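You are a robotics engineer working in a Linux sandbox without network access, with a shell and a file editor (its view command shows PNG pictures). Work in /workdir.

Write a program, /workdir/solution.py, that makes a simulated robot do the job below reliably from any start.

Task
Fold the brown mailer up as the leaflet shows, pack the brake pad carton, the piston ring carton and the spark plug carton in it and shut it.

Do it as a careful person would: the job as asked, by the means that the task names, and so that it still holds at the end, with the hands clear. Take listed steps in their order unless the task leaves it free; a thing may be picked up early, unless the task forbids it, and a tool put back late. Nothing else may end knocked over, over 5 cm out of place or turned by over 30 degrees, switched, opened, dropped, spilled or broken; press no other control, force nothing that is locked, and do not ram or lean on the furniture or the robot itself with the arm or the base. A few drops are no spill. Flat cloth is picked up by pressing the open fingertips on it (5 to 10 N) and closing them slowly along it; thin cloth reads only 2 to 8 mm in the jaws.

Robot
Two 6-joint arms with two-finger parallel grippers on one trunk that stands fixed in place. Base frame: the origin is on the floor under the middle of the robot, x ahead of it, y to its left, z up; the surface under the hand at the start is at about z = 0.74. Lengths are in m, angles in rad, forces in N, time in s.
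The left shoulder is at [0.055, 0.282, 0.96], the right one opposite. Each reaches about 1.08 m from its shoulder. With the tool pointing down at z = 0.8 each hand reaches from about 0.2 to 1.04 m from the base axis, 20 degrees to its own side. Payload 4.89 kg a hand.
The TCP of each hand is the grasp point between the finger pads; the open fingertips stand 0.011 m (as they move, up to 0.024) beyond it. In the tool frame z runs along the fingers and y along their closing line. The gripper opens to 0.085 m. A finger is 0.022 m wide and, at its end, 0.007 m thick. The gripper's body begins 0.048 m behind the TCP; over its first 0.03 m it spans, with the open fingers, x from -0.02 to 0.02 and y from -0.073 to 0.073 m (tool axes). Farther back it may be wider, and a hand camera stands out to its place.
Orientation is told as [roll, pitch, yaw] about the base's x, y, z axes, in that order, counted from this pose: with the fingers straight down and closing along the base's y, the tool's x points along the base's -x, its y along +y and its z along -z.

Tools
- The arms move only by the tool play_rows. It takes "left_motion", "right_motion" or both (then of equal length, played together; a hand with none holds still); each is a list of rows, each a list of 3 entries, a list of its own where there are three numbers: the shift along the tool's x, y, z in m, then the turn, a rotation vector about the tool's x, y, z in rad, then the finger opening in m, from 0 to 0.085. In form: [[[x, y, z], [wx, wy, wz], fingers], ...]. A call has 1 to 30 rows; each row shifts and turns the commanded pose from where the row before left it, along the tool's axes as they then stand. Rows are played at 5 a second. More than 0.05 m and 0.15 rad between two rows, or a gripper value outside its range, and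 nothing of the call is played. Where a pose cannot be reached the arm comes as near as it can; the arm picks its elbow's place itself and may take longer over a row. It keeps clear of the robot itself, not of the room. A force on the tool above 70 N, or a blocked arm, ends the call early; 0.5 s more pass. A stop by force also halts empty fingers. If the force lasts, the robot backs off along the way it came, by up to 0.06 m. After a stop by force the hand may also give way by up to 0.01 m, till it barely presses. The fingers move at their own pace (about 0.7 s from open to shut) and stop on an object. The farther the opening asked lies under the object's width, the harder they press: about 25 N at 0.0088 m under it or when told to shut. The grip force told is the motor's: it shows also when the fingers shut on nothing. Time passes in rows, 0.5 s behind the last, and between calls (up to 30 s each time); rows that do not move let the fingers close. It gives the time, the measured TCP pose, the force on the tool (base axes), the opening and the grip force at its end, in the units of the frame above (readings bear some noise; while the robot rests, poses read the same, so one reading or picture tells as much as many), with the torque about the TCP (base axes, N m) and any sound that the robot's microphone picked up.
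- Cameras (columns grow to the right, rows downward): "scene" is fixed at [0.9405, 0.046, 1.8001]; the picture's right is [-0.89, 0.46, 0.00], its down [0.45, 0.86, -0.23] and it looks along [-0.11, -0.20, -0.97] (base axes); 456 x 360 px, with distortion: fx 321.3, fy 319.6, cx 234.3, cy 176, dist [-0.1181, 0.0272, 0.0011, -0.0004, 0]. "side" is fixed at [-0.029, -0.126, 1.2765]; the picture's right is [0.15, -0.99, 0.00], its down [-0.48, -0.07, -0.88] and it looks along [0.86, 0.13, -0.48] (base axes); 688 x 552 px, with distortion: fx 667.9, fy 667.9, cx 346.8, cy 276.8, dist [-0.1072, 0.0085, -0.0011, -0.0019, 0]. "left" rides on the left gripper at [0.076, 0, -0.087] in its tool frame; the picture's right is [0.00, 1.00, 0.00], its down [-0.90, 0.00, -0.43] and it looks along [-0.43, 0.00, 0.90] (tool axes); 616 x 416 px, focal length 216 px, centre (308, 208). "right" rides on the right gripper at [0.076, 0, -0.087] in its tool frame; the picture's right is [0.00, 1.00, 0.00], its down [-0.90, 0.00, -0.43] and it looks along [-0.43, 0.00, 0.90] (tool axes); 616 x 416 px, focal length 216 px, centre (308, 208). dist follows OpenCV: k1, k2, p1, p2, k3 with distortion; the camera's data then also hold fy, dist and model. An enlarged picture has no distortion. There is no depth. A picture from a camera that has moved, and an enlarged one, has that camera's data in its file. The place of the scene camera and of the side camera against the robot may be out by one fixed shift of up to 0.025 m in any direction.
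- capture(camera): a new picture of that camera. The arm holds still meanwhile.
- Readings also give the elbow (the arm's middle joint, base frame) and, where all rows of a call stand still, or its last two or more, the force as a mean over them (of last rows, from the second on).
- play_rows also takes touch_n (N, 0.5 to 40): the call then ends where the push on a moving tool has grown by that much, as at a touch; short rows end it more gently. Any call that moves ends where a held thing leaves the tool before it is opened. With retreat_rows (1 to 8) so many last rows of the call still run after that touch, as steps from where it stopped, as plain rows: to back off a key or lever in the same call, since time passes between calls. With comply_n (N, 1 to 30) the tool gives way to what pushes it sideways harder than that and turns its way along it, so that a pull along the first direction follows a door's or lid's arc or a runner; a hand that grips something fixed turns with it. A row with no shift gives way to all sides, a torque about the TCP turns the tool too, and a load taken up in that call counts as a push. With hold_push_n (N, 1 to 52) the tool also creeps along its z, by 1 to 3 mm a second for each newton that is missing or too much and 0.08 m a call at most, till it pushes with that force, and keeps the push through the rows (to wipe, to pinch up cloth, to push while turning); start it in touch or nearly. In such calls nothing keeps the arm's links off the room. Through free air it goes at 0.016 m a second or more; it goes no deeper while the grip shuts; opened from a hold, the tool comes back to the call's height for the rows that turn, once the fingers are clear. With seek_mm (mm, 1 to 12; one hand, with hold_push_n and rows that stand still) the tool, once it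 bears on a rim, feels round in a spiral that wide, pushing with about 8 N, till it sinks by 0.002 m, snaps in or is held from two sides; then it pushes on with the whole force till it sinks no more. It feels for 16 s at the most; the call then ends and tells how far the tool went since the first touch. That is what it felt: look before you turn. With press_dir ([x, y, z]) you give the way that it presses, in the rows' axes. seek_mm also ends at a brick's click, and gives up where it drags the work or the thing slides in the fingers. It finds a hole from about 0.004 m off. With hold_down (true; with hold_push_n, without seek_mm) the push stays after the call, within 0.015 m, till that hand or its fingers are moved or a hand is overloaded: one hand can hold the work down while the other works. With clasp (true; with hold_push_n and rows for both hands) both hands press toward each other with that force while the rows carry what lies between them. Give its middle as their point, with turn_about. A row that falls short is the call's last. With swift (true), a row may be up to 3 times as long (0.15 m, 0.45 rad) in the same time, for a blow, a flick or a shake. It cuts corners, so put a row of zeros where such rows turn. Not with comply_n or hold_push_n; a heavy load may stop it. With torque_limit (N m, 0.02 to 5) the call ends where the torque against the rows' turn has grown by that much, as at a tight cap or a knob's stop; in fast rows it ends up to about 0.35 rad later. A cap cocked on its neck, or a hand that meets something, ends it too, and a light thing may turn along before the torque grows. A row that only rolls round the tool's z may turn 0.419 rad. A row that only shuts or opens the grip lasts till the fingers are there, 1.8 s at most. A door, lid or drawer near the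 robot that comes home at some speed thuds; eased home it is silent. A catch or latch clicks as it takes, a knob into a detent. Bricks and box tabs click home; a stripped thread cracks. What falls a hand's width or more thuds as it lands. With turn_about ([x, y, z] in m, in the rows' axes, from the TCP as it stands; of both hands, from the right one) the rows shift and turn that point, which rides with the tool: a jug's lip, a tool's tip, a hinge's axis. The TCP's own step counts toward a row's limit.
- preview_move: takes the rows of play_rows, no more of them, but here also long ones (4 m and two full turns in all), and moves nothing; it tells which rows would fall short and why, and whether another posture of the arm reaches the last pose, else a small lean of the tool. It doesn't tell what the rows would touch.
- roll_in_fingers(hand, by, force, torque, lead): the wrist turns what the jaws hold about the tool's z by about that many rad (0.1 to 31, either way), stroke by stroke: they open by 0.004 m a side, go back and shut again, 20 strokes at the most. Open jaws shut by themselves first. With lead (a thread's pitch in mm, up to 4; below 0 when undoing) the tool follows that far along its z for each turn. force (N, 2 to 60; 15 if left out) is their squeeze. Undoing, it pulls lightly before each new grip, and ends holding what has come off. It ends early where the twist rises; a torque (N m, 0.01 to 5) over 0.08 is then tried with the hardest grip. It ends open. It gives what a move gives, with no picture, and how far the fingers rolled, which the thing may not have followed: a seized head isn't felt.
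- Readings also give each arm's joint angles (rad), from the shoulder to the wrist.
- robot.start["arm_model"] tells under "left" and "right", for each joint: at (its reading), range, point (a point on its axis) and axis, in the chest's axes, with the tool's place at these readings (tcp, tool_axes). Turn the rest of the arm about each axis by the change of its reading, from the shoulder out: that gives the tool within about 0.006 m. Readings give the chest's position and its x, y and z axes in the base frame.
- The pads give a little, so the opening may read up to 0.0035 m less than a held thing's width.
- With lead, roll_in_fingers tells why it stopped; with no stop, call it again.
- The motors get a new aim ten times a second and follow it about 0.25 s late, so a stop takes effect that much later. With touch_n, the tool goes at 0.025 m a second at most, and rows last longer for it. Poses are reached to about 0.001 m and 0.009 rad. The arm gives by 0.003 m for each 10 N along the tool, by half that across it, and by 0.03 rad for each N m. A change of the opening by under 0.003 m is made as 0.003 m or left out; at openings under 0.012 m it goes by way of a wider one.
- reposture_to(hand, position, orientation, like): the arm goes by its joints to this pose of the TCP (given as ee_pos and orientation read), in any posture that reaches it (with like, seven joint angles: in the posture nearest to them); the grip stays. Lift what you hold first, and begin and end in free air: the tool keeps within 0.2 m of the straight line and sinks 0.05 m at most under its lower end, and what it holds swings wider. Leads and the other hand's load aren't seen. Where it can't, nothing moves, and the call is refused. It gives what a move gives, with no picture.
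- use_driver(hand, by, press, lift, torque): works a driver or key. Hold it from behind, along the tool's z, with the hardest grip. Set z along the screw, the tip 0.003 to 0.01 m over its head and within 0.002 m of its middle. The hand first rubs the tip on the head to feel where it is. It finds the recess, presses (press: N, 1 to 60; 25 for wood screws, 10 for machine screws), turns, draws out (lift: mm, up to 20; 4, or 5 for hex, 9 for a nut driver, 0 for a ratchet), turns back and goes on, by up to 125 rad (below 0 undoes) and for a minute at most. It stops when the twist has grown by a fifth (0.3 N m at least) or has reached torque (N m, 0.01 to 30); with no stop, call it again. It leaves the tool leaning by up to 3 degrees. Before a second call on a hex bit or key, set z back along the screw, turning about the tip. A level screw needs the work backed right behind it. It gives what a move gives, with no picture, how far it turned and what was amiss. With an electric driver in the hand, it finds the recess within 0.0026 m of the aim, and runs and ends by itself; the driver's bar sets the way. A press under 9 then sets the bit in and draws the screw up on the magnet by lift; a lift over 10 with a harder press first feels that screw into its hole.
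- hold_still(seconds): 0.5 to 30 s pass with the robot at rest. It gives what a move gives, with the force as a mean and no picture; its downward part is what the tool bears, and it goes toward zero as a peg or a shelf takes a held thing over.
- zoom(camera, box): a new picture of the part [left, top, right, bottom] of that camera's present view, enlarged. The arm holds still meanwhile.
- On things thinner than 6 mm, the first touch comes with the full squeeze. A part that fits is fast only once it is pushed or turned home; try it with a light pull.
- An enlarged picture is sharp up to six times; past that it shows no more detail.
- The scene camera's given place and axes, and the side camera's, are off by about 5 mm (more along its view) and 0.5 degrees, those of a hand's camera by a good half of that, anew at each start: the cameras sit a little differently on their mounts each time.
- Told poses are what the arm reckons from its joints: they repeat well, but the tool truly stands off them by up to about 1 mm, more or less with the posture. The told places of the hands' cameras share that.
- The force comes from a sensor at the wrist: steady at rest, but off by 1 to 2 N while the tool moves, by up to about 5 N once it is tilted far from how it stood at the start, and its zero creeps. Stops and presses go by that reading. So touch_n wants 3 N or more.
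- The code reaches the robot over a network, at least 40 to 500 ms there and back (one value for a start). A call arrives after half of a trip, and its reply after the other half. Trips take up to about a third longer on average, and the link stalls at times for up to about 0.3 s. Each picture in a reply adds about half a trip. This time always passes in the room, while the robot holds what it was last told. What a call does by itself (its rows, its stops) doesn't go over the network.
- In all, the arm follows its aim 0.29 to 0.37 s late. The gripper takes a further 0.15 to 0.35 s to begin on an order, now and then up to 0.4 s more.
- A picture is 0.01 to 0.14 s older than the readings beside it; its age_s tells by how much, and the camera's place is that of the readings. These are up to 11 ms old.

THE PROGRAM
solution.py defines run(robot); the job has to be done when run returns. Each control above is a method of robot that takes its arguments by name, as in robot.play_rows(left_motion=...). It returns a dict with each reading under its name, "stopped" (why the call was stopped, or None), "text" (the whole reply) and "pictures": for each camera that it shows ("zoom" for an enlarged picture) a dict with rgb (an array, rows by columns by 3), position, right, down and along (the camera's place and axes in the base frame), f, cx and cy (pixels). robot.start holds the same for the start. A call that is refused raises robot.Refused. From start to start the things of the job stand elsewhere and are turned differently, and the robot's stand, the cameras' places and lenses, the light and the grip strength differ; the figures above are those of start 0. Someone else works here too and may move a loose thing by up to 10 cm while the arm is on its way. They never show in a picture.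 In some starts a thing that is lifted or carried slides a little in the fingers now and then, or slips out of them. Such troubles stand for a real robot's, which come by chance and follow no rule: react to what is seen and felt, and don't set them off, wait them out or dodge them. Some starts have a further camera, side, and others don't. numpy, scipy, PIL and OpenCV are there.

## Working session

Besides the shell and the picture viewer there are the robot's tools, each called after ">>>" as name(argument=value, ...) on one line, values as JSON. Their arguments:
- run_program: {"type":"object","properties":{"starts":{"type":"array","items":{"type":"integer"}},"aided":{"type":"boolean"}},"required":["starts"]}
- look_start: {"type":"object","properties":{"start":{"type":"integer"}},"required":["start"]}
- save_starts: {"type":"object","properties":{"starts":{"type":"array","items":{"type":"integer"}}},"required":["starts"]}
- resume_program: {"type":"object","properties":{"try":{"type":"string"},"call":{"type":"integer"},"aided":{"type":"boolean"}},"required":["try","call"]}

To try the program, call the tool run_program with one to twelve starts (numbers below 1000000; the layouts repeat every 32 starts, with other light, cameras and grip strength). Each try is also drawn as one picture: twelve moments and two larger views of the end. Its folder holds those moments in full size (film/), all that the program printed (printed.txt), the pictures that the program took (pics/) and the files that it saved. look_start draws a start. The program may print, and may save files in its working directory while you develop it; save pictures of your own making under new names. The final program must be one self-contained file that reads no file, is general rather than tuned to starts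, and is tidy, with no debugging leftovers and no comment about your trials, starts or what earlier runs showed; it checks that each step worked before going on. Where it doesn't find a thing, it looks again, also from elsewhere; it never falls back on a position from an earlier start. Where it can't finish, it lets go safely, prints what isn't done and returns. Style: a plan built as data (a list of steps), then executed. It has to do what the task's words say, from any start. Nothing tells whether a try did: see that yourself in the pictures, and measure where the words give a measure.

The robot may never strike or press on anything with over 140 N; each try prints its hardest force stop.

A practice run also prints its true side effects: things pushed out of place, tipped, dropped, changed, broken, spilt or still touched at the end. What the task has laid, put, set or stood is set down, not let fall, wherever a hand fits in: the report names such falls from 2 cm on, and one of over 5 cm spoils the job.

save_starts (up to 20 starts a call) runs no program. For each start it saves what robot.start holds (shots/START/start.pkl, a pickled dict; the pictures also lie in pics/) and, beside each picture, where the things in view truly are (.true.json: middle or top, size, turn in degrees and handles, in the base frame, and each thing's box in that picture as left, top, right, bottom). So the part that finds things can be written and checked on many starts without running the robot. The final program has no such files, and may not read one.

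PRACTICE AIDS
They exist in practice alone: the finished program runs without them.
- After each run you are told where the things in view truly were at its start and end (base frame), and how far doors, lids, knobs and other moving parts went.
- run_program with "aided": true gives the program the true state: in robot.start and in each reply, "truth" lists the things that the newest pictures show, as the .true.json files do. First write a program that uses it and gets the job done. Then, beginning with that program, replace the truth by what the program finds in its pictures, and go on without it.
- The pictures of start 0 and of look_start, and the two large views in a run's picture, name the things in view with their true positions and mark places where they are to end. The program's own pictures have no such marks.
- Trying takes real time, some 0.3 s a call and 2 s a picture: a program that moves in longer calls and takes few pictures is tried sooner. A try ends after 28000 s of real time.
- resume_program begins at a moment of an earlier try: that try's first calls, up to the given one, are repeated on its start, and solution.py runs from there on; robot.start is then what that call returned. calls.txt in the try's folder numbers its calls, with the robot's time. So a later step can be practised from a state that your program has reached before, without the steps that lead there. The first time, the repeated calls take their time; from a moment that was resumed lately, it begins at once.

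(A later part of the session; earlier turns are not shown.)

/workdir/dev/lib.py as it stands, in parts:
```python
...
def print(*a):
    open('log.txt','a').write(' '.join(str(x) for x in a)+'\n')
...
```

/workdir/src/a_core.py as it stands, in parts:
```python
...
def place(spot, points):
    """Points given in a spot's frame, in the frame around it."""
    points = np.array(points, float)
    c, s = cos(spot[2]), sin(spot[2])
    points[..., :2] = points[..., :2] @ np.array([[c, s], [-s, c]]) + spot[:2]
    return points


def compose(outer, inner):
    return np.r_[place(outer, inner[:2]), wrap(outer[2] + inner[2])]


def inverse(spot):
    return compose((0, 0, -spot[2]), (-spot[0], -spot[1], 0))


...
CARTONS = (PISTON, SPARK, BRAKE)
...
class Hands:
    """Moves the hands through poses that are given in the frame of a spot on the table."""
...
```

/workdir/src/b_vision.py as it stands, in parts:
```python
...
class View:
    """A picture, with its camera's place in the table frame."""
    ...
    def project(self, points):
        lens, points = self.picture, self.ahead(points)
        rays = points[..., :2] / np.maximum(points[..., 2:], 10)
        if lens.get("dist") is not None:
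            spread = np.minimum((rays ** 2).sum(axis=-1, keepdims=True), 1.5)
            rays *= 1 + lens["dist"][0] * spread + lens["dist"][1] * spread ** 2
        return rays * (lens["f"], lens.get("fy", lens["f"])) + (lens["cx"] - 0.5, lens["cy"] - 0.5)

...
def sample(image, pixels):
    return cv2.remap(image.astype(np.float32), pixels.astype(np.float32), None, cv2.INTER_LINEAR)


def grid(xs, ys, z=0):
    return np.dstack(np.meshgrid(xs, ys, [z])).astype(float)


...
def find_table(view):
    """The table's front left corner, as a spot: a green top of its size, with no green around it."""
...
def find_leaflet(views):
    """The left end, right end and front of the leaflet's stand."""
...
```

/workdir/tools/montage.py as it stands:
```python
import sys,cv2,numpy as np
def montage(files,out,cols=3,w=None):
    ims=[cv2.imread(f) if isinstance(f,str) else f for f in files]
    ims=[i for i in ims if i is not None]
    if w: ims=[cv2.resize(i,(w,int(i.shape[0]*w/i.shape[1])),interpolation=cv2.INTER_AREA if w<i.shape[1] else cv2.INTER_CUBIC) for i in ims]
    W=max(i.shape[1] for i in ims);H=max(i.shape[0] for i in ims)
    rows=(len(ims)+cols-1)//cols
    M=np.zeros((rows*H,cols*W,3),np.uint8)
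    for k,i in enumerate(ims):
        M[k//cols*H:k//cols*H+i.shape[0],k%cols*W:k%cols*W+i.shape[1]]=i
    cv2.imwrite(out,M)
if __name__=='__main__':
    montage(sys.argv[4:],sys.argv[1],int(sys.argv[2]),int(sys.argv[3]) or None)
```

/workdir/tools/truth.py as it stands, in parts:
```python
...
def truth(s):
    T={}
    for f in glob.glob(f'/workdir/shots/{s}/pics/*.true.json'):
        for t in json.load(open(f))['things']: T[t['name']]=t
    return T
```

```bash
cd /workdir && cat dev/s2.py
```

```text
def table(rows):
    K=np.array(rows,float)
    return lambda a:[np.interp(a,K[:,0],K[:,i]) for i in range(1,K.shape[1])]
def Wlid(a):
    X,r,az,lx,ly=table([[22,-107,125,180,-55,0],[45,-107,120,165,-55,8],[65,-100,110,135,-55,22],[85,-75,100,105,-52,18],[110,-60,90,90,-45,5],[140,-60,85,90,-38,0]])(a)
    return pose([X,59+r*cos(a),r*sin(a)],az,(lx,ly),0,[-11,0,0])
def back_wall(g,edge):
    def Hd(y,z): return pose([0,y,z],-90,(0,-38 if y<-50 else -58),85,[11,0,0])
    W=Wlid; y=edge-28
    g.go(left=[sh(W(22),[-40,0,30]),sh(W(22),[-36,0,0])],right=[Hd(y,50),Hd(y,6)])
    g.go(right=[Hd(y,-11),None],v=3)
    g.go(left=W(22),v=15)
    g.go(right=[Hd(y,-1),Hd(y,25),Hd(-18,25),Hd(-18,5)],v=[2,15,40,6])
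    g.hold('right',22)
    g.go(left=[W(a) for a in (33,45,55,65,75,85)]+[None],v=15)
    g.go(left=[W(a) for a in (97,110,120,130,139)]+[None],v=15)
    g.go(left=[W(a) for a in (125,110,97,85,75,65)]+[sh(W(60),[-80,0,20])],v=25)
    g.free('right')
def front_wall(g):
    X=55
    def W(y,z,lean=45): return pose([X,y,z],-90,(0,-lean),0,[-11,0,0])
    hold=low([-42,5,5],-90,(0,0),70)
    g.go(left=[pose([-230,40,110],180,(-20,0),70),pose([-170,-20,110],-135,(-10,0),70),up(hold,70),hold],right=[sh(g.at('right'),[30,-120,10]),W(-130,-8),W(-100,-8)])
    g.hold('left',25)
    def fl(a): return W(-59-43*cos(a)-1.5*sin(a),1.5+43*sin(a)-1.5*cos(a))
    g.go(right=[fl(x) for x in (0,15,30,45)]+[None,None],v=8)
    g.go(right=[fl(x) for x in (60,75,90,105,120,130,143)]+[None,None],v=12)
    g.go(right=[fl(x) for x in (120,100,80,60)]+[W(-110,90,30)],v=25)
def Wear(s,f,th,al,back=0):
    d,w,off=40,24,12+back
    u=np.array([0,f*cos(al),sin(al)]); e=np.array([s,0,0.]); n=np.array([0,-f*sin(al),cos(al)])
    p=np.array([95*s,59*f,1.5])+u*w+(e*cos(th)+n*sin(th))*d-(n*cos(th)-e*sin(th))*off
    lx,ly=table([[0,28,10],[60,30,-10],[100,25,-22],[150,12,-22]])(th) if f>0 else (10,(al-90)*.6)
    return pose(p,90-90*s,(lx*s,ly),0)
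def ears(g,s,aB=72,aF=72,top=155):
    h=H[s>0]
    B=lambda th,b=0:Wear(s,1,th,aB,b); F=lambda th,b=0:Wear(s,-1,th,aF,b)
    g.mv(h,[atz(g.at(h),95),pose([190*s,-40,95],90-90*s,(20*s,0),0),sh(B(0,16),[45*s,0,25]),B(0,16)])
    g.mv(h,[B(t) for t in (0,15,30,45,60,75,90,105,120,135,top)]+[None])
    g.mv(h,[B(t) for t in (135,110,85)]+[up(B(70),50),up(F(0,16),65),F(0,16)])
    g.mv(h,[F(t) for t in (0,15,30,45,60,75,90,105,120,135,top)]+[None])
    g.mv(h,[F(t) for t in (135,115)]+[up(F(100),55)])
def Gfront(al,z=0,gap=0,X=55):
    return pose([X,-59-14*cos(al),1.5+14*sin(al)+z],0,(0,al-90),gap)
def grip_front(g):
    g.go(right=[sh(Gfront(72,70,50),[0,-28,0]),sh(Gfront(72,0,50),[0,-3,0])])
    g.go(right=[Gfront(72),None,None,None]); assert g.last['right_finger_gap']>.001 or 'Fake' in str(g.r)
    g.free('left')
def Wside(s,x,z,lean,gap,y=0):
    return pose([s*x,y,z],-90,(s*lean,0),gap,[0,s*gap/2,0])
def flap(s,a,y=0): return Wside(s,98.3+96*cos(a)+8*sin(a),1.5+96*sin(a)-8*cos(a),50,0,y)
ROLL=[(106,97,50,55),(92,97,46,55),(76,91,42,55),(64,76,38,55),(57,58,34,54),(59,42,22,45),(64,30,10,37),(74,20,0,27),(84,16,0,17)]
def side_wall(g,s):
    h=H[s>0]
    g.mv(h,[flap(s,a) for a in (28,40,52,64,76,88)]+[None],v=20)
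    for i,k in enumerate(ROLL):
        g.mv(h,[Wside(s,*k),None],v=10)
        if i in(4,6): g.look('side',f'r{s}_{i}',(70*s,0,50),130)
        if g.force(h)[2]>30: return
    g.mv(h,[pose([95*s,0,15],-90,(0,0),0)]+[None]*3,v=10)
    g.look('side',f'r{s}_e',(70*s,0,50),130); print(g.angles(True))
def turned(q,ax,a,c):
    Q=rot(ax,a); az,l=att(Q@axes(*q[3:6])); return np.r_[c+Q@(q[:3]-c),az,l,q[6]]
def ear_press(g):
    P=lambda z,gap:pose([103,0,z],0,(0,0),gap)
    g.go(right=[P(85,85),P(62,85)])
    g.go(right=[None]*6,hold_push_n=7)
    for gaps in((80,75,70,65,60),(55,50,45,40),(35,30,26,26)):
        z=g.at('right')[2]
        g.go(right=[P(z-1.2*(i+1),x) for i,x in enumerate(gaps) for _ in(0,1)],hold_push_n=8)
    g.hold('right',14)
def U(s,gap,z,out=100.,y=0): return pose([s*(out-gap/2),y,z],-90,(0,0),gap)
def seat(g,s,n=20):
    h=H[s>0]; P=lambda z,gap=0:pose([s*93,0,z],-90,(0,0),gap)
    g.mv(h,[P(75,30),P(75),None,P(62)])
    r=g.mv(h,[P(48)],touch_n=n,v=4); print({k:v for k,v in r.items() if k not in('truth','text','pictures') and 'left_' not in k and 'right_' not in k})
    g.mv(h,[P(70),None])
def roll(g,s):
    h=H[s>0]
    g.mv(h,[Wside(s,*k) for k in ROLL[:5]]+[None],v=10)
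    g.mv(h,[Wside(s,*k) for k in[(59,43,22,45),(62,36,10,39)]]+[None],v=10)
    g.mv(h,[U(s,30,35),None,None,U(s,40,30),U(s,40,12),None],v=10)
    g.mv(h,[U(s,30,12),U(s,22,13),U(s,15,14),None],v=10)
    g.mv(h,[gp(U(s,10,14),0),None])
    g.mv(h,[gp(U(s,10,14),30),None])
def ear_press(g):
    P=lambda x,z,gap:pose([x,0,z],0,(0,0),gap)
    g.go(right=[P(99,85,85),P(99,62,85)])
    T=table([[26,93,34],[42,95,40],[62,98,45.5],[85,99,54]])
    g.go(right=[P(99,54,85),None]+[P(*T(k),k) for k in (74,62,52,42,32)]+[None],v=12)
    g.hold('right',12)
def roll(g,s):
    h=H[s>0]
    g.mv(h,[Wside(s,*k) for k in ROLL[:5]]+[None],v=10)
    g.mv(h,[Wside(s,*k) for k in[(59,43,22,45),(62,36,10,39)]]+[None],v=10)
    g.mv(h,[U(s,30,35),None,None,U(s,40,30),U(s,40,13),None],v=10)
    g.mv(h,[U(s,30,13),U(s,22,14),U(s,15,16),None],v=10)
    g.mv(h,[gp(U(s,10,16),0),None])
    g.mv(h,[gp(U(s,10,2),0),None],v=3)
    g.mv(h,[gp(U(s,10,9),25),None])
def RL(s,ph,r,lean,gap): return Wside(s,98.3-r*sin(ph)+3*cos(ph),54.5+r*cos(ph)+3*sin(ph),lean,gap)
def EP(x,z,gap): return pose([x,0,z],0,(0,0),gap)
def ear_press(g):
    g.go(right=[EP(99,85,85),EP(99,62,85)])
    g.go(right=[EP(*k) for k in[(99,55,85),(98,51,70),(97,48,58),(96,45.5,46),(94,42,28)]]+[None],v=12)
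    g.go(right=[EP(94,37,28),None])
def roll(g,s):
    h=H[s>0]
    g.mv(h,[RL(s,*k) for k in[(-8,40,50,55),(10,40,46,55),(35,41,42,55),(55,44,38,57)]]+[None],v=10)
    if s<0: g.go(right=[EP(94,43,28),None])
    g.mv(h,[RL(s,*k) for k in[(80,47,34,60),(95,49,28,58),(110,49,22,53),(125,49,12,45)]]+[U(s,38,20),U(s,30,14),None],v=10)
    z=g.at(h,False)[2]+1.5
    g.mv(h,[U(s,22,z),U(s,15,z+.5),gp(U(s,10,z+1),0),None,None],v=10)
    g.mv(h,[U(s,30,z+1,110),None,None])
    P=lambda z,gap=0:pose([s*91,0,z],-90,(0,0),gap)
    g.mv(h,[up(g.at(h),55),P(70),None,P(60)])
    g.mv(h,[P(46),None],v=4)
    g.mv(h,[P(70),None])
def carry(g,h,name,w,Ht,depth,X,Y=3,turn=0,lean=0):
    t=g.T[name]; p=g.M.T@(np.array(t['centre'])*1000-g.o); a=wrap(t['yaw']-g.yaw)
    step=90 if 'piston' in name else 180
    az=(a+90+step/2)%step-step/2-90+turn; print(name,p,az)
    L=lambda az:(lean*cos(az),lean*sin(az))
    G=lambda z,gap:pose([p[0],p[1],z],az,L(az),gap); P=lambda z,gap:pose([X,Y,z],-90,L(-90),gap); z=Ht-depth; o=min(85,w+24)
    g.mv(h,[G(130,o),G(45,o),None,None]); f0=g.force(h)
    g.mv(h,[G(z,o),None]); g.mv(h,[G(z+tipoff(w-12)-tipoff(w),w-12),None,None]); k=tipoff(w-12)-tipoff(w)
    g.mv(h,[G(110,w-12),None,None]); print('weight',g.force(h)-f0)
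    s=1 if h=='right' else -1
    g.mv(h,[pose([s*230,min(p[1],60),110],-90,L(-90),w-12),pose([s*200,-15,100],-90,L(-90),w-12),sh(P(90,w-12),[0,-12,0]),P(z+k+12,w-12),None])
    g.mv(h,[P(z+k+3,w-12),None],v=4)
    g.mv(h,[P(z+2.5,w+4),None,None]); g.mv(h,[P(80,w+4)],v=20)
    print(g.M.T@(np.array(g.T[name]['centre'])*1000-g.o),wrap(g.T[name]['yaw']-g.yaw))
def away(g,h):
    s=1 if h=='right' else -1
    g.mv(h,[atz(sh(g.at(h),[0,-15,0]),110),pose([s*240,-15,130],-90,(0,0),g.g[h])])
def touch(p,n,az,lean,gap=0):
    q=pose(p,az,lean,gap); n=np.array(n,float); q[:3]+=n*(np.dot(p,n)-(corners(q)@n).max()); return q
def ul(a): return np.array([0,-sin(a),cos(a)])
H0=np.array([0,59.7,54.5])
def Gtuck(s,lam=0,tau=0,gap=0,d=14,X=40):
    return pose(H0+[s*X,0,0]+114.4*ul(lam)+d*ul(lam+tau),90-90*s,(0,-lam-tau),gap)
def Wwing(s,th,back=0):
    e=np.array([s*cos(th),-sin(th),0]); n=np.array([-s*sin(th),-cos(th),0])
    lx,ly=table([[0,15,15],[90,30,-12],[175,22,-32]])(th)
    return touch(H0+[87*s,0,72]+30*e-(1.5+back)*n,n,90-90*s,(lx*s,ly))
def grip_tuck(g,s):
    h=H[s>0]; G=lambda gap,d:Gtuck(s,0,0,gap,d)
    g.mv(h,[pose([s*170,20,245],90-90*s,(0,0),60),G(60,76),G(60,14)]); g.mv(h,[G(0,14),None,None,None])
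def drop_tuck(g,s):
    h=H[s>0]; G=lambda gap,d:Gtuck(s,0,0,gap,d)
    g.mv(h,[G(50,14),None,None,G(50,76),pose([s*190,59,245],90-90*s,(20*s,0),0)])
def wing(g,s,top=180):
    h=H[s>0]; W=lambda th,b=0:Wwing(s,th,b)
    g.mv(h,[sh(W(0,15),[50*s,0,30]),W(0,15)])
    g.mv(h,[W(t) for t in (0,20,40,60,80,100,120,140,160,top)]+[None,None]); g.look('side',f'w{s}',(0,40,110),180)
    g.mv(h,[W(t) for t in (150,120)]+[W(90,10),sh(W(90),[50*s,0,20])])
def Hwall(z): return pose([-103,-10,z],180,(-25,0),50)
def hold_wall(g):
    g.go(left=[sh(Hwall(90),[-30,0,0]),Hwall(62)]); g.go(left=[Hwall(49),None],v=4)
def Cl(lam,tau,b,gap=60,X=0):
    c=H0+[X,0,0]+114.4*ul(lam); B=c+b*ul(lam+tau)-1.5*ul(lam+tau+90)
    k=np.degrees(np.arcsin(((B-c)@ul(lam+90)+1.5)/gap)); 
    return pose(B-gap/2*ul(lam+k),0,(0,90-lam-k),gap)
def ClA(lam,a,lean,gap=60,X=0):
    A=H0+[X,0,0]+(114.4-a)*ul(lam)-1.5*ul(lam+90)
    return pose(A+gap/2*ul(90-lean),0,(0,lean),gap)
def Block(d=0): return touch([10,62+d,22],[0,-1,0],90,(0,42),85)
def hold_wall(g):
    g.go(left=[sh(Hwall(90),[-30,0,0]),Hwall(58)]); g.hold('left',20)
```

```bash
cd /workdir && for f in e7 e9 e10 e11 e12; do echo "#### $f"; cat dev/$f.py; done; echo
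```

```text
#### e7
def run(robot):
    g=Rig(robot); g.frame_truth(); g.wait(.5); g.sync(*H)
    back_wall(g,200-(g.o[0]+g.o[1])*.7071); g.frame_truth()
    front_wall(g); g.frame_truth(); ears(g,1); g.frame_truth()
    g.look('side','a',(0,0,50),220)
    grip_front(g); g.frame_truth(); ears(g,-1)
    g.go(left=[Wside(-1,245,60,50,0,-10),Wside(-1,240,10,50,0,-10)],right=[Gfront(68,20),Gfront(68,42)])
    g.go(left=[Wside(-1,194,10,50,0,-10),None],v=15)
    g.look('side','b',(0,0,50),260)
    g.go(left=[flap(-1,20,-10),flap(-1,28),None],right=[Gfront(72,0),Gfront(88,0),None],v=12)
    side_wall(g,-1)
#### e9
def run(robot):
    g=Rig(robot); g.frame_truth(); g.g['left']=70
    grip_front(g); g.frame_truth(); ears(g,-1,63,72,172)
    q=Gfront(72); c=np.array([98.3,0,0])
    g.go(left=[Wside(-1,245,70,50,0),Wside(-1,240,10,50,0)],right=[None,turned(q,'y',8,c)])
    g.go(left=[Wside(-1,194,10,50,0),None],v=15)
    g.go(left=[flap(-1,20),flap(-1,32),None],right=[None,q,None],v=10)
    g.go(left=[flap(-1,a) for a in(45,60,75,92)]+[None],right=[Gfront(85)],v=15)
    g.go(left=[flap(-1,a) for a in(75,60,45,30,22)],right=[None]*4+[q],v=25)
    g.go(right=[gp(q,40)])
    g.go(right=[sh(Gfront(72,70,40),[0,-25,0])]); g.frame_truth()
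    ear_press(g)
    g.go(left=[flap(-1,a) for a in (28,40,52,64,76,88)]+[None],v=20)
    roll(g,-1)
    g.look('side','a',(0,0,50),200)
    q=gp(U(-1,10,16),0); g.go(left=[gp(q,25)]); g.go(left=[q]); c=np.array([-100.,0,0])
    g.free('right',50)
    g.go(right=[Wside(1,200,110,30,0),Wside(1,245,70,50,0),Wside(1,240,10,50,0)],left=[None,None,turned(q,'y',-8,c)])
    g.go(right=[Wside(1,194,10,50,0),None],v=15)
    g.go(right=[flap(1,20),flap(1,32),None],left=[None,q,None],v=10)
    g.go(right=[flap(1,a) for a in(45,60,75,88)]+[None],v=15)
    roll(g,1)
    g.look('side','b',(0,0,50),200)
    g.go(left=[gp(q,30)]); g.go(left=[up(gp(q,30),80)],right=[up(g.at('right'),80)]); g.go(left=pose([-200,0,150],-90),right=pose([200,0,150],-90)); g.wait(1)
    g.look('side','c',(0,0,50),200); print(g.angles(True))
#### e10
def run(robot):
    g=Rig(robot); g.frame_truth()
    for n,c,y in(('brake pad carton',[.471,.099,.751],166),('piston ring carton',[.753,.129,.749],156),('spark plug carton',[.861,-.26,.752],-55)): g.T.setdefault(n,dict(centre=c,yaw=y))
    g.go(left=pose([-240,0,150],-90),right=pose([240,0,150],-90)); g.go(left=pose([-240,200,150],-90))
    carry(g,'left','piston ring carton',56,18,10,-27,lean=15); away(g,'left')
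    carry(g,'right','spark plug carton',24,24,12,44)
    P=lambda x,z:pose([x,3,z],-90,(0,0),0)
    g.go(right=[P(16,50),None,P(16,15),None]); g.go(right=[P(-14,15),P(39,15),P(20,15),P(20,80)],v=10)
    away(g,'right'); g.look('scene','a',(0,0,30),150)
    for n in('piston ring carton','spark plug carton'): print(g.M.T@(np.array(g.T[n]['centre'])*1000-g.o),wrap(g.T[n]['yaw']-g.yaw))
    carry(g,'left','brake pad carton',52,22,10,13); away(g,'left')
    g.look('scene','b',(0,0,30),150);  g.look('side','c',(0,0,60),200)
    for n in('piston ring carton','spark plug carton'): print(g.M.T@(np.array(g.T[n]['centre'])*1000-g.o),wrap(g.T[n]['yaw']-g.yaw))
#### e11
def run(robot):
    g=Rig(robot); g.pic('scene','s0'); g.frame_truth()
    grip_tuck(g,-1); wing(g,1); drop_tuck(g,-1)
    grip_tuck(g,1); wing(g,-1)
    g.look('side','a',(0,40,110),180)
    for k in((-3,25),(-6,50),(-9,75),(-10,100)): g.go(right=[Gtuck(1,*k),None])
    g.look('side','b',(0,40,110),180)
    g.go(right=[Gtuck(1,-5,75),Gtuck(1,0,50)]); g.go(right=[Gtuck(1,0,50,40),None,None,Gtuck(1,0,50,40,80)])
    g.look('side','c',(0,40,110),180)
#### e12
def run(robot):
    g=Rig(robot); g.frame(587,-199,-46)
    hold_wall(g)
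    for k in((-3,25),(-6,50),(-9,75),(-12,108)): g.go(right=[Gtuck(1,*k),None])
    g.look('side','b',(0,40,110),180)
    g.go(right=[Gtuck(1,-5,75),Gtuck(1,0,52)]); g.go(right=[Gtuck(1,0,52,60),None,None,Gtuck(1,0,52,85,60)])
    g.go(right=[up(Gtuck(1,0,40,85,60),25),up(ClA(-5,12,10,85),70),ClA(-5,12,10,85),None]); g.look('side','c',(0,40,110),180)
    g.go(right=[ClA(20,18,25,85),ClA(42,25,32,85),None],v=15)
    g.go(right=[ClA(45,55,32,85),None],v=15); g.look('side','d',(0,0,90),160)
    for k in((47,55,30,74),(49,75,30,68),(51,95,30,59),(54,110,30,51),(63,110,30,51),(72,108,30,51)): g.go(right=[Cl(*k),None],v=10)
    g.look('side','e',(0,0,90),160)
    g.go(right=[ClA(76,45,0,51),ClA(78,25,0,51),None],v=10)
    g.go(right=[ClA(85,25,0,51),None],v=5)
    g.go(right=[ClA(93,25,0,51),None],v=5); g.look('side','f',(0,0,90),160)
    g.go(right=[up(ClA(90,25,0,51),60),None],v=15); g.go(left=[Hwall(95)],right=pose([240,0,150],0,(0,0),60));  g.wait(5); g.look('side','g',(0,0,50),160); print(g.angles(True))
```

```bash
cd /workdir && cat tools/fake.py; cat tools/last.sh; cat tools/truth.py; cat tools/mk.py; ls shots | head -50; ls runs | tail -30
```

```text
"""dry run of solution.py: reach, joint 7, hand-hand clearance, wall clearance.  usage: fake.py START [U V yaw]"""
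import sys,os,pickle,numpy as np,copy
sys.path[:0]=['/workdir/tools','/workdir']
from truth import truth
from scipy.spatial.transform import Rotation as Rot
from scipy.spatial import cKDTree
R0=np.diag([-1.,1,-1])
def tipoff(g): return float(np.interp(g,[0,10,20,30,40,50,60,70,80,85],[24.3,24.2,23.7,22.9,21.7,20.1,18.1,15.7,12.7,11]))
def ik(h,p,R):
    s=1 if h=='left' else -1; B=np.array([60,420*s,960.]); W=p-242*R[:,2]; d=W-B
    a=np.arctan2(d[1],d[0])+s*np.arcsin(134/np.hypot(*d[:2])); f=np.array([np.cos(a),np.sin(a),0]); l=s*np.array([-f[1],f[0],0])
    w=np.cross(R[:,2],l)*s; w/=np.linalg.norm(w); W1=W-100*w+134*l; r=(W1-B)@f; z=W1[2]-B[2]; D=np.hypot(r,z)
    e=np.arctan2(z,r)+np.arccos(np.clip((425**2+D*D-392**2)/(850*D),-1,1)); E=B+425*(f*np.cos(e)+[0,0,np.sin(e)])
    q7=np.degrees(np.arctan2(np.cross(-w,R[:,0])@R[:,2],-w@R[:,0]))
    caps=[(E,W1,40),(W1+58*l,W1-134*l,42),(W-130*w,W,42),(W-20*R[:,2],W+110*R[:,2],40)]
    return min(817-D,np.hypot(max(W1[0]-160,0),max(W1[2]-800,0))-66,D-130),q7,caps
def box(x,y,h,d=6):
    g=np.stack(np.meshgrid(*[np.linspace(a,b,max(2,int(abs(b-a)/d)+1)) for a,b in(x,y,h)]),-1).reshape(-1,3); return g
_G={}
def grip(g):
    g=round(g/5)*5
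    if g not in _G:
        o=24.3-tipoff(g); P=[]
        for s in(-1,1):
            P+=[box((-11,11),(s*g/2,s*(g/2+6.5)),(0,37),4),box((-7,7),(s*g/2,s*(g/2+12.5)),(6,42),4),box((-13,13),(s*g/2,s*(g/2+31)),(43,55))]
            a=np.array([g/2+25,50]); b=np.array([np.interp(g,[0,40,85],[55,60,60]),np.interp(g,[0,40,85],[86,93,96])])
            for t in np.linspace(0,1,9):
                c=a+(b-a)*t; P.append(box((-16,16),(s*(c[0]-6),s*(c[0]+6)),(c[1]-6,c[1]+6)))
                c=np.array([g/2+7,45])*(1-t)+t*np.array([13,100-o]); P.append(box((-19,19),(s*(c[0]-5),s*(c[0]+5)),(c[1]-4,c[1]+4)))
        P+=[box((-15,15),(-35,35),(72-o,125-o)),box((63,96),(-12,12),(106-o,138-o)),box((-53,-33),(-15,15),(106-o,143-o)),box((37,63),(-5,5),(130-o,148-o))]
        t=np.linspace(0,6.28,30); P+=[np.c_[37.5*np.cos(t),37.5*np.sin(t),t*0+z-o] for z in range(124,170,6)]
        P=np.vstack(P); P[:,2]=tipoff(g)-P[:,2]; _G[g]=P
    return _G[g]
def capp(c): return np.vstack([np.c_[np.linspace(a,b,14),np.full(14,r)] for a,b,r in c])
class Fake:
    class Refused(Exception): pass
    def __init__(s,st,pose=None):
        s.start=pickle.load(open(f'/workdir/shots/{st}/start.pkl','rb')); s.T=truth(st); s.start['truth']=copy.deepcopy(list(s.T.values())); s.pose=pose
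        if pose and os.environ.get('ATPOSE'): s.reply0(); s.start['truth']=list(s.T.values())
        s.P={h:[np.array(s.start[h+'_ee_pos'])*1000,Rot.from_euler('xyz',s.start[h+'_orientation']).as_matrix()@R0,85] for h in('left','right')}; s.t=0; s.n=0
    def reply0(s):
        if s.pose: U,V,y=s.pose; s.T['brown mailer'].update(centre=[(U+V)*.0007071,(V-U)*.0007071,.741],yaw=y-45)
    def reply(s,stop=None):
        s.reply0(); r=dict(s.start); r.update(text='time',stopped=stop,time=s.t,truth=list(s.T.values()))
        for h,(p,R,g) in s.P.items(): r[h+'_ee_pos']=list(p/1000); r[h+'_orientation']=list(Rot.from_matrix(R@R0).as_euler('xyz')); r[h+'_finger_gap']=g/1000
        return r
    def play_rows(s,left_motion=None,right_motion=None,**kw):
        M={h:m for h,m in(('left',left_motion),('right',right_motion)) if m}; s.n+=1; worst=[999,0,999,0,999]; stop=None
        for i in range(len(next(iter(M.values())))):
            s.t+=.2; C={}; G={}
            for h in s.P:
                p,R,g=s.P[h]
                if h in M:
                    d,w,g=M[h][i]; assert np.linalg.norm(d)<=.05 and np.linalg.norm(w)<=.15 or kw.get('swift'),(d,w)
                    p=p+R@np.array(d)*1000; R=R@Rot.from_rotvec(w).as_matrix(); g*=1000; s.P[h]=[p,R,g]
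                m,q7,c=ik(h,p,R); C[h]=capp(c); G[h]=p+grip(g)@R.T
                if h in M:
                    worst[0]=min(worst[0],m); worst[1]=max(worst[1],abs(q7)); worst[3]=max(worst[3],(C[h]@[.7071,.7071,0,1]).max(),(G[h]@[.7071,.7071,0]).max())
                    worst[4]=min(worst[4],G[h][(grip(g)[:,2]<tipoff(g)-15)&(G[h]@[.7071,.7071,0]>(s.pose[1]-95 if s.pose else 0)),2].min(initial=999)-740)
                    worst[4]=min(worst[4],(C[h][:,2]-C[h][:,3]).min()-775)
                    if 'touch_n' in kw and G[h][:,2].min()<740.3: stop='touch'
            d=cKDTree(G['left']).query(G['right'])[0].min()
            for a,b in(('left','right'),('right','left')): d=min(d,(cKDTree(G[a]).query(C[b][:,:3])[0]-C[b][:,3]).min())
            d=min(d,(np.linalg.norm(C['left'][:,None,:3]-C['right'][None,:,:3],axis=2)-C['left'][:,None,3]-C['right'][None,:,3]).min()); worst[2]=min(worst[2],d)
            if stop: break
        s.t+=.8; f=sys._getframe(1); names=[]
        while f: names.append(f.f_code.co_name+':'+str(f.f_lineno)); f=f.f_back
        name=[n for n in names if n.split(':')[0] not in('go','mv','hold','free','<module>')][0]
        bad=worst[0]<25 or worst[1]>165 or worst[2]<30 or worst[3]>(s.pose[1]+480 if s.pose else 800) or worst[4]<5
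        if bad or os.environ.get('ALL'): print(f'#{s.n} t{s.t:.0f} {name} reach {worst[0]:.0f} q7 {worst[1]:.0f} hands {worst[2]:.0f} V {worst[3]:.0f} table {worst[4]:.0f}')
        return s.reply(stop)
    def capture(s,camera): s.n+=1; r=s.reply(); r['pictures']={camera:s.start['pictures'].get(camera,s.start['pictures']['left'])}; return r
    def zoom(s,camera,box): return s.capture(camera)
    def hold_still(s,seconds): s.n+=1; return s.reply()
if __name__=='__main__':
    import solution; os.chdir('/workdir/tmp'); open('log.txt','w')
    f=Fake(int(sys.argv[1]),[float(a) for a in sys.argv[2:5]]); solution.run(f); print('calls',f.n,'time',round(f.t))
#!/bin/bash
# usage: last.sh cols width names...
cd /workdir; d=$(ls -d runs/* | tail -1); cat $d/log.txt | cut -c1-260
c=$1; w=$2; shift; shift; f=""
if [ $# -eq 0 ]; then f=$(ls -tr $d/*.png | grep -v film.png); else for n in "$@"; do f="$f $(ls $d/$n.png)"; done; fi
[ -n "$c" ] && python3 tools/montage.py tmp/m.png $c $w $f; date
import json,glob
def truth(s):
    T={}
    for f in glob.glob(f'/workdir/shots/{s}/pics/*.true.json'):
        for t in json.load(open(f))['things']: T[t['name']]=t
    return T
import sys,pickle
st=sys.argv[1]
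d=pickle.load(open(f'/workdir/shots/{st}/start.pkl','rb'))
C={k:{**{a:(b.tolist() if hasattr(b,'tolist') else b) for a,b in p.items() if a!='rgb'},'shape':p['rgb'].shape[:2]} for k,p in d['pictures'].items() if k in('scene','side')}
open('/workdir/solution.py','w').write(open('/workdir/dev/lib.py').read()+f'\nCAMS={C!r}\n'+''.join(open(f'/workdir/dev/{n}.py').read() for n in sys.argv[2:]))
0
1
10
11
12
13
14
15
16
17
18
19
2
20
21
22
23
24
25
26
27
28
29
3
30
31
4
5
6
7
8
9
025_start4
026_start4
027_start4
028_start4
029_start4
030_start4
031_start4
032_start4
033_start4
034_start4
035_start4
036_start4
037_start4
038_start4
039_start4
040_start4
041_start4
042_start4
043_start10
043_start14
043_start19
043_start2
043_start20
043_start21
043_start25
043_start27
043_start30
043_start6
043_start7
043_start8
```

```bash
cd /workdir && cat tools/t_surv.py; cat tools/tables2.py; python3 - <<'E'
import sys; sys.path[:0]=['tools']
from truth import truth
import json
T=truth(4)
for k,v in T.items(): print(k, {a:b for a,b in v.items() if a not in('name','box')})
E
```

```text
import sys,pickle,time,types,glob; sys.path[:0]=['/workdir','/workdir/tools']
exec(open('/workdir/src/a_core.py').read()+open('/workdir/src/b_vision.py').read())
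from truth import truth
from montage import montage
np.set_printoptions(precision=1,suppress=True,linewidth=200)
ims=[]
for f in sorted(glob.glob('runs/043_*/views.pkl')):
    i=int(f.split('start')[1].split('/')[0]); T=truth(i); t=time.time()
    d=pickle.load(open(f'shots/{i}/start.pkl','rb')); H=Hands(types.SimpleNamespace(start=d))
    H.table=find_table(View(d['pictures']['scene'],H,np.zeros(6))); M={n:np.zeros(6) for n in('left','right')}
    V=[View(p,H,M[n]) for n,p in pickle.load(open(f,'rb'))]
    def err(s,n,m=360):
        if s is None: return None
        b=compose(H.table,s); return np.r_[b[:2]-np.array(T[n]['centre'][:2])*1000,(b[2]-T[n]['yaw']+m/2)%m-m/2]
    s=find_blank(V[:2]); fit=match(V,'card',mailer_shape,s,calibrate=True)
    o=[err(s,'brown mailer'),err(fit.spot,'brown mailer'),fit.support]+[err(find_carton(V,c),c.name,90 if c is PISTON else 180) for c in CARTONS]
    H.table=compose(H.table,find_corner(V))
    print(i,o[1],[round(float(np.hypot(*e[:2]))) for e in o[3:]],place((0,0,45),H.table[:2]),round(H.table[2],2),find_leaflet(V),round(time.time()-t,1))
    if i in(10,27): ims+=[v.picture['rgb'][:,:,::-1] for v in V]; print(M['left']*[1,1,1,57,57,57],M['right']*[1,1,1,57,57,57])
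montage(ims,'tmp/m.png',4,400)
import sys;sys.path[:0]=['tools']
import numpy as np,cv2,pickle
from montage import montage
from tables import proj
ims=[]
for s in range(32):
    d=pickle.load(open(f'shots/{s}/start.pkl','rb'));p=d['pictures']['scene']
    U,V=np.meshgrid(np.arange(.08,1.08,.004),np.arange(.92,.12,-.004))
    X=(U+V)*.7071;Y=(V-U)*.7071
    u,v=proj(p,np.dstack([X,Y,X*0+.74]))
    im=cv2.remap(p['rgb'][:,:,::-1].copy(),np.nan_to_num(u,nan=-9).astype('f'),np.nan_to_num(v,nan=-9).astype('f'),cv2.INTER_LINEAR)
    cv2.drawMarker(im,(int((.47-.08)/.004),int((.92-.4)/.004)),(255,255,0),markerSize=8);cv2.putText(im,str(s),(10,20),0,.7,(0,255,255),2);ims.append(im)
montage(ims,'tmp/m.png',6,250)
brown mailer {'centre': [0.633, -0.188, 0.741], 'size': [0.196, 0.118, 0.003], 'yaw': -47.0, 'tilt': 0, 'foot_top_z': [0.74, 0.743]}
brake pad carton {'centre': [0.471, 0.099, 0.751], 'size': [0.084, 0.052, 0.022], 'yaw': 166.0, 'tilt': 0, 'foot_top_z': [0.74, 0.762]}
brown mailer inside {'top': [0.636, -0.185, 0.743], 'size': [0.152, 0.091], 'yaw': -47.0}
piston ring carton {'centre': [0.753, 0.129, 0.749], 'size': [0.056, 0.056, 0.018], 'yaw': 156.0, 'tilt': 0, 'foot_top_z': [0.74, 0.758]}
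spark plug carton {'centre': [0.861, -0.26, 0.752], 'size': [0.088, 0.024, 0.024], 'yaw': -55.0, 'tilt': 0, 'foot_top_z': [0.74, 0.764]}
brown mailer left back ear {'centre': [0.611, -0.043, 0.741], 'handles': [[0.594, -0.03, 0.741]], 'moves': 'turns', 'axis': [0.73, 0.69, 0.0], 'pivot': [0.631, -0.06, 0.741], 'now': 0.0, 'shut_open': [90.0, 0.0]}
brown mailer left inner wall {'centre': [0.507, -0.054, 0.741], 'handles': [[0.494, -0.041, 0.741]], 'moves': 'turns', 'axis': [0.73, 0.69, 0.0], 'pivot': [0.525, -0.073, 0.741], 'now': 0.0, 'shut_open': [90.0, 0.0]}
brown mailer left lid wing {'centre': [0.684, 0.007, 0.741], 'handles': [[0.682, 0.028, 0.741]], 'moves': 'turns', 'axis': [0.73, 0.69, 0.0], 'pivot': [0.695, -0.01, 0.741], 'now': 0.0, 'shut_open': [90.0, 0.0]}
brown mailer front wall {'centre': [0.571, -0.247, 0.741], 'moves': 'turns', 'axis': [-0.69, 0.73, 0.0], 'pivot': [0.59, -0.229, 0.741], 'now': 0.0, 'shut_open': [90.0, 0.0]}
brown mailer left wall top {'centre': [0.527, -0.076, 0.741], 'moves': 'turns', 'axis': [0.73, 0.69, 0.0], 'pivot': [0.529, -0.078, 0.741], 'now': 0.0, 'shut_open': [90.0, 0.0]}
brown mailer left outer wall {'centre': [0.547, -0.097, 0.741], 'moves': 'turns', 'axis': [0.73, 0.69, 0.0], 'pivot': [0.566, -0.117, 0.741], 'now': -0.0, 'shut_open': [90.0, 0.0]}
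brown mailer right front ear {'centre': [0.655, -0.334, 0.741], 'handles': [[0.673, -0.346, 0.741]], 'moves': 'turns', 'axis': [-0.73, -0.69, 0.0], 'pivot': [0.636, -0.316, 0.741], 'now': -0.0, 'shut_open': [90.0, 0.0]}
brown mailer left front ear {'centre': [0.489, -0.158, 0.741], 'handles': [[0.477, -0.14, 0.741]], 'moves': 'turns', 'axis': [0.73, 0.69, 0.0], 'pivot': [0.505, -0.179, 0.741], 'now': -0.0, 'shut_open': [90.0, 0.0]}
brown mailer right outer wall {'centre': [0.719, -0.279, 0.741], 'moves': 'turns', 'axis': [-0.73, -0.69, 0.0], 'pivot': [0.701, -0.26, 0.741], 'now': -0.0, 'shut_open': [90.0, 0.0]}
brown mailer right wall top {'centre': [0.74, -0.301, 0.741], 'moves': 'turns', 'axis': [-0.73, -0.69, 0.0], 'pivot': [0.737, -0.298, 0.741], 'now': 0.0, 'shut_open': [90.0, 0.0]}
brown mailer lid {'centre': [0.756, -0.072, 0.741], 'moves': 'turns', 'axis': [0.69, -0.73, 0.0], 'pivot': [0.715, -0.111, 0.741], 'now': -0.0, 'shut_open': [90.0, 0.0]}
```

View /workdir/start0/pics/000_scene.png

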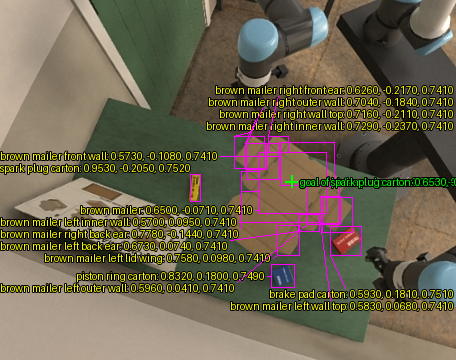

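```bash
cd /workdir && cat > tools/layouts.py <<'E'
import sys,pickle,time,types,glob; sys.path[:0]=['/workdir','/workdir/tools']
exec(open('/workdir/src/a_core.py').read()+open('/workdir/src/b_vision.py').read())
from truth import truth
from montage import montage
np.set_printoptions(precision=0,suppress=True,linewidth=200)
L={}; ims=[]
for i in range(32):
    T=truth(i); d=pickle.load(open(f'shots/{i}/start.pkl','rb')); H=Hands(types.SimpleNamespace(start=d))
    v=View(d['pictures']['scene'],H,np.zeros(6)); t=find_table(v); uv=place((0,0,45),t[:2]); s=np.round(uv/50)*50
    H.table=np.r_[place((0,0,-45),s),-45]
    sp={n:compose(inverse(H.table),np.r_[np.array(T[n]['centre'][:2])*1000,T[n]['yaw']]) for n in['brown mailer']+[c.name for c in CARTONS] if n in T}
    lf=find_leaflet([v])
    L[i]=dict(table=H.table,spots=sp,leaflet=lf); print(i,uv,s,*sp.values(),lf,[n for n in T if 'mailer' not in n and 'carton' not in n])
    im=sample(v.picture['rgb'][:,:,::-1],v.project(grid(np.arange(-40,900,3),np.arange(600,-60,-3)))).astype(np.uint8)
    cv2.rectangle(im,(13,16),(380,200),(255,255,0));cv2.putText(im,str(i),(10,20),0,.7,(0,255,255),2);ims.append(im)
pickle.dump(L,open('tools/layouts.pkl','wb')); montage(ims,'tmp/m.png',6,313)
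E
python3 tools/layouts.py
```

```text
0 [150. 315.] [150. 300.] [360. 109. -19.] [311. 416. -55.] [669. 229. 102.] [141. 247.  52.] [ 644. 1096.  329.] []
1 [200. 265.] [200. 250.] [412.  99.  12.] [310. 427.  97.] [ 757.  198. -100.] [118. 292.  54.] [ 576. 1084.  317.] []
2 [118. 322.] [100. 300.] [481. 214. 103.] [ 107.  248. -157.] [778. 174. 155.] [264. 391.   5.] [ 628. 1096.  317.] []
3 [210. 295.] [200. 300.] [466. 134.  21.] [ 247.  416. -141.] [732.  73. -73.] [ 127.  163. -164.] [ 648. 1096.  325.] []
4 [130. 215.] [150. 200.] [431. 115.  -2.] [ 291.  424. -159.] [643. 225. -10.] [ 113.  203. -149.] [ 567. 1088.  316.] []
5 [160. 305.] [150. 300.] [372. 240.  25.] [ 87. 313. 106.] [694. 106. 115.] [ 91. 109. 138.] [ 608. 1092.  301.] []
6 [170. 245.] [150. 250.] [ 457.  169. -145.] [221. 166.  82.] [784. 140. -11.] [259. 410. 142.] [ 680. 1096.  313.] []
7 [237. 279.] [250. 300.] [302. 136. -27.] [ 45. 105. 120.] [682.  97.  42.] [ 67. 251.  97.] [ 596. 1092.  305.] []
8 [200. 315.] [200. 300.] [378. 213.  -7.] [156. 372. 133.] [767. 133. 162.] [126. 101. -25.] [ 616. 1092.  333.] []
9 [170. 295.] [150. 300.] [456. 189.  22.] [ 153.  348. -132.] [718. 166. 175.] [ 90. 189. -34.] [ 664. 1096.  313.] []
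10 [140. 205.] [150. 200.] [479. 172.   7.] [277. 356.  68.] [689. 307.  -3.] [ 241.  468. -143.] [ 600. 1076.  345.] []
11 [150. 185.] [150. 200.] [433. 151. -19.] [146. 120. 161.] [ 735.  103. -130.] [ 157.  243. -144.] [ 616. 1084.  311.] []
12 [150. 305.] [150. 300.] [369. 171.  -6.] [ 114.  268. -159.] [748. 181.   1.] [132. 382. -75.] [ 652. 1096.  273.] []
13 [130. 285.] [150. 300.] [428. 211.   0.] [206. 387.  69.] [774. 133. -48.] [123. 219. -43.] [ 564. 1092.  257.] []
14 [130. 295.] [150. 300.] [460. 141.  20.] [222. 312. -39.] [769. 129.  24.] [177. 227.   7.] [ 596. 1092.  277.] []
15 [160. 295.] [150. 300.] [431. 198.  16.] [ 85. 152.  21.] [705. 153. -61.] [ 174.  324. -133.] [ 588. 1096.  273.] []
16 [150. 295.] [150. 300.] [414. 127.  12.] [140. 368.   6.] [742. 124. -16.] [171. 266. 124.] [ 544. 1052.  256.] []
17 [130. 295.] [150. 300.] [383. 189. -15.] [180. 355. 120.] [808. 183. -91.] [112. 248.  79.] [ 604. 1092.  337.] []
18 [160. 305.] [150. 300.] [345. 203. -18.] [128.  75. -45.] [650.  63.  -7.] [154. 366. 121.] [ 652. 1096.  269.] []
19 [130. 205.] [150. 200.] [384. 166. -15.] [123. 284.  30.] [649. 204. 166.] [216. 387. -28.] [ 584. 1096.  293.] []
20 [200. 265.] [200. 250.] [376. 156. -62.] [  91.  168. -148.] [ 793.  232. -173.] [133. 273. 153.] [ 616. 1092.  349.] []
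21 [250. 275.] [250. 250.] [ 305.  191. -126.] [ 213.  394. -156.] [ 625.  236. -117.] [111. 263. -32.] [ 624. 1096.  337.] []
22 [170. 195.] [150. 200.] [435. 175.  18.] [204. 354. -90.] [776. 210.  34.] [ 146.  179. -108.] [ 644. 1096.  313.] []
23 [230. 285.] [250. 300.] [475. 131.  35.] [ 162.  326. -114.] [728.  98.  72.] [ 77. 215. -29.] [ 536. 1024.  293.] []
24 [150. 245.] [150. 250.] [483. 268. 128.] [157. 410.  27.] [721. 191. -59.] [ 114.  186. -172.] [ 576. 1092.  297.] []
25 [260. 235.] [250. 250.] [382. 149. -36.] [105. 347.  40.] [686. 130.  80.] [116. 165. -27.] [ 616. 1092.  321.] []
26 [240. 215.] [250. 200.] [405. 126.   2.] [154. 207. 110.] [ 603.  277. -167.] [205. 326. -97.] [ 624. 1096.  337.] []
27 [240. 255.] [250. 250.] [ 273.  276. -116.] [139. 460. 146.] [771. 173. 126.] [ 80. 195.  98.] [ 644. 1092.  325.] []
28 [160. 315.] [150. 300.] [424. 236. 129.] [100. 283. -70.] [650. 230.  67.] [120. 177. 138.] [ 624. 1096.  329.] []
29 [200. 245.] [200. 250.] [422. 164. -15.] [270. 380. -30.] [694. 186.  79.] [101. 168. -28.] [ 616. 1096.  257.] []
30 [150. 365.] [150. 350.] [461. 128.  -7.] [279. 417.  40.] [742. 209. -88.] [ 94. 287. -46.] [ 624. 1096.  313.] []
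31 [130. 205.] [150. 200.] [421. 181.  -1.] [228. 330. -78.] [656. 279. 129.] [  49.  114. -149.] [ 604. 1088.  345.] []
```

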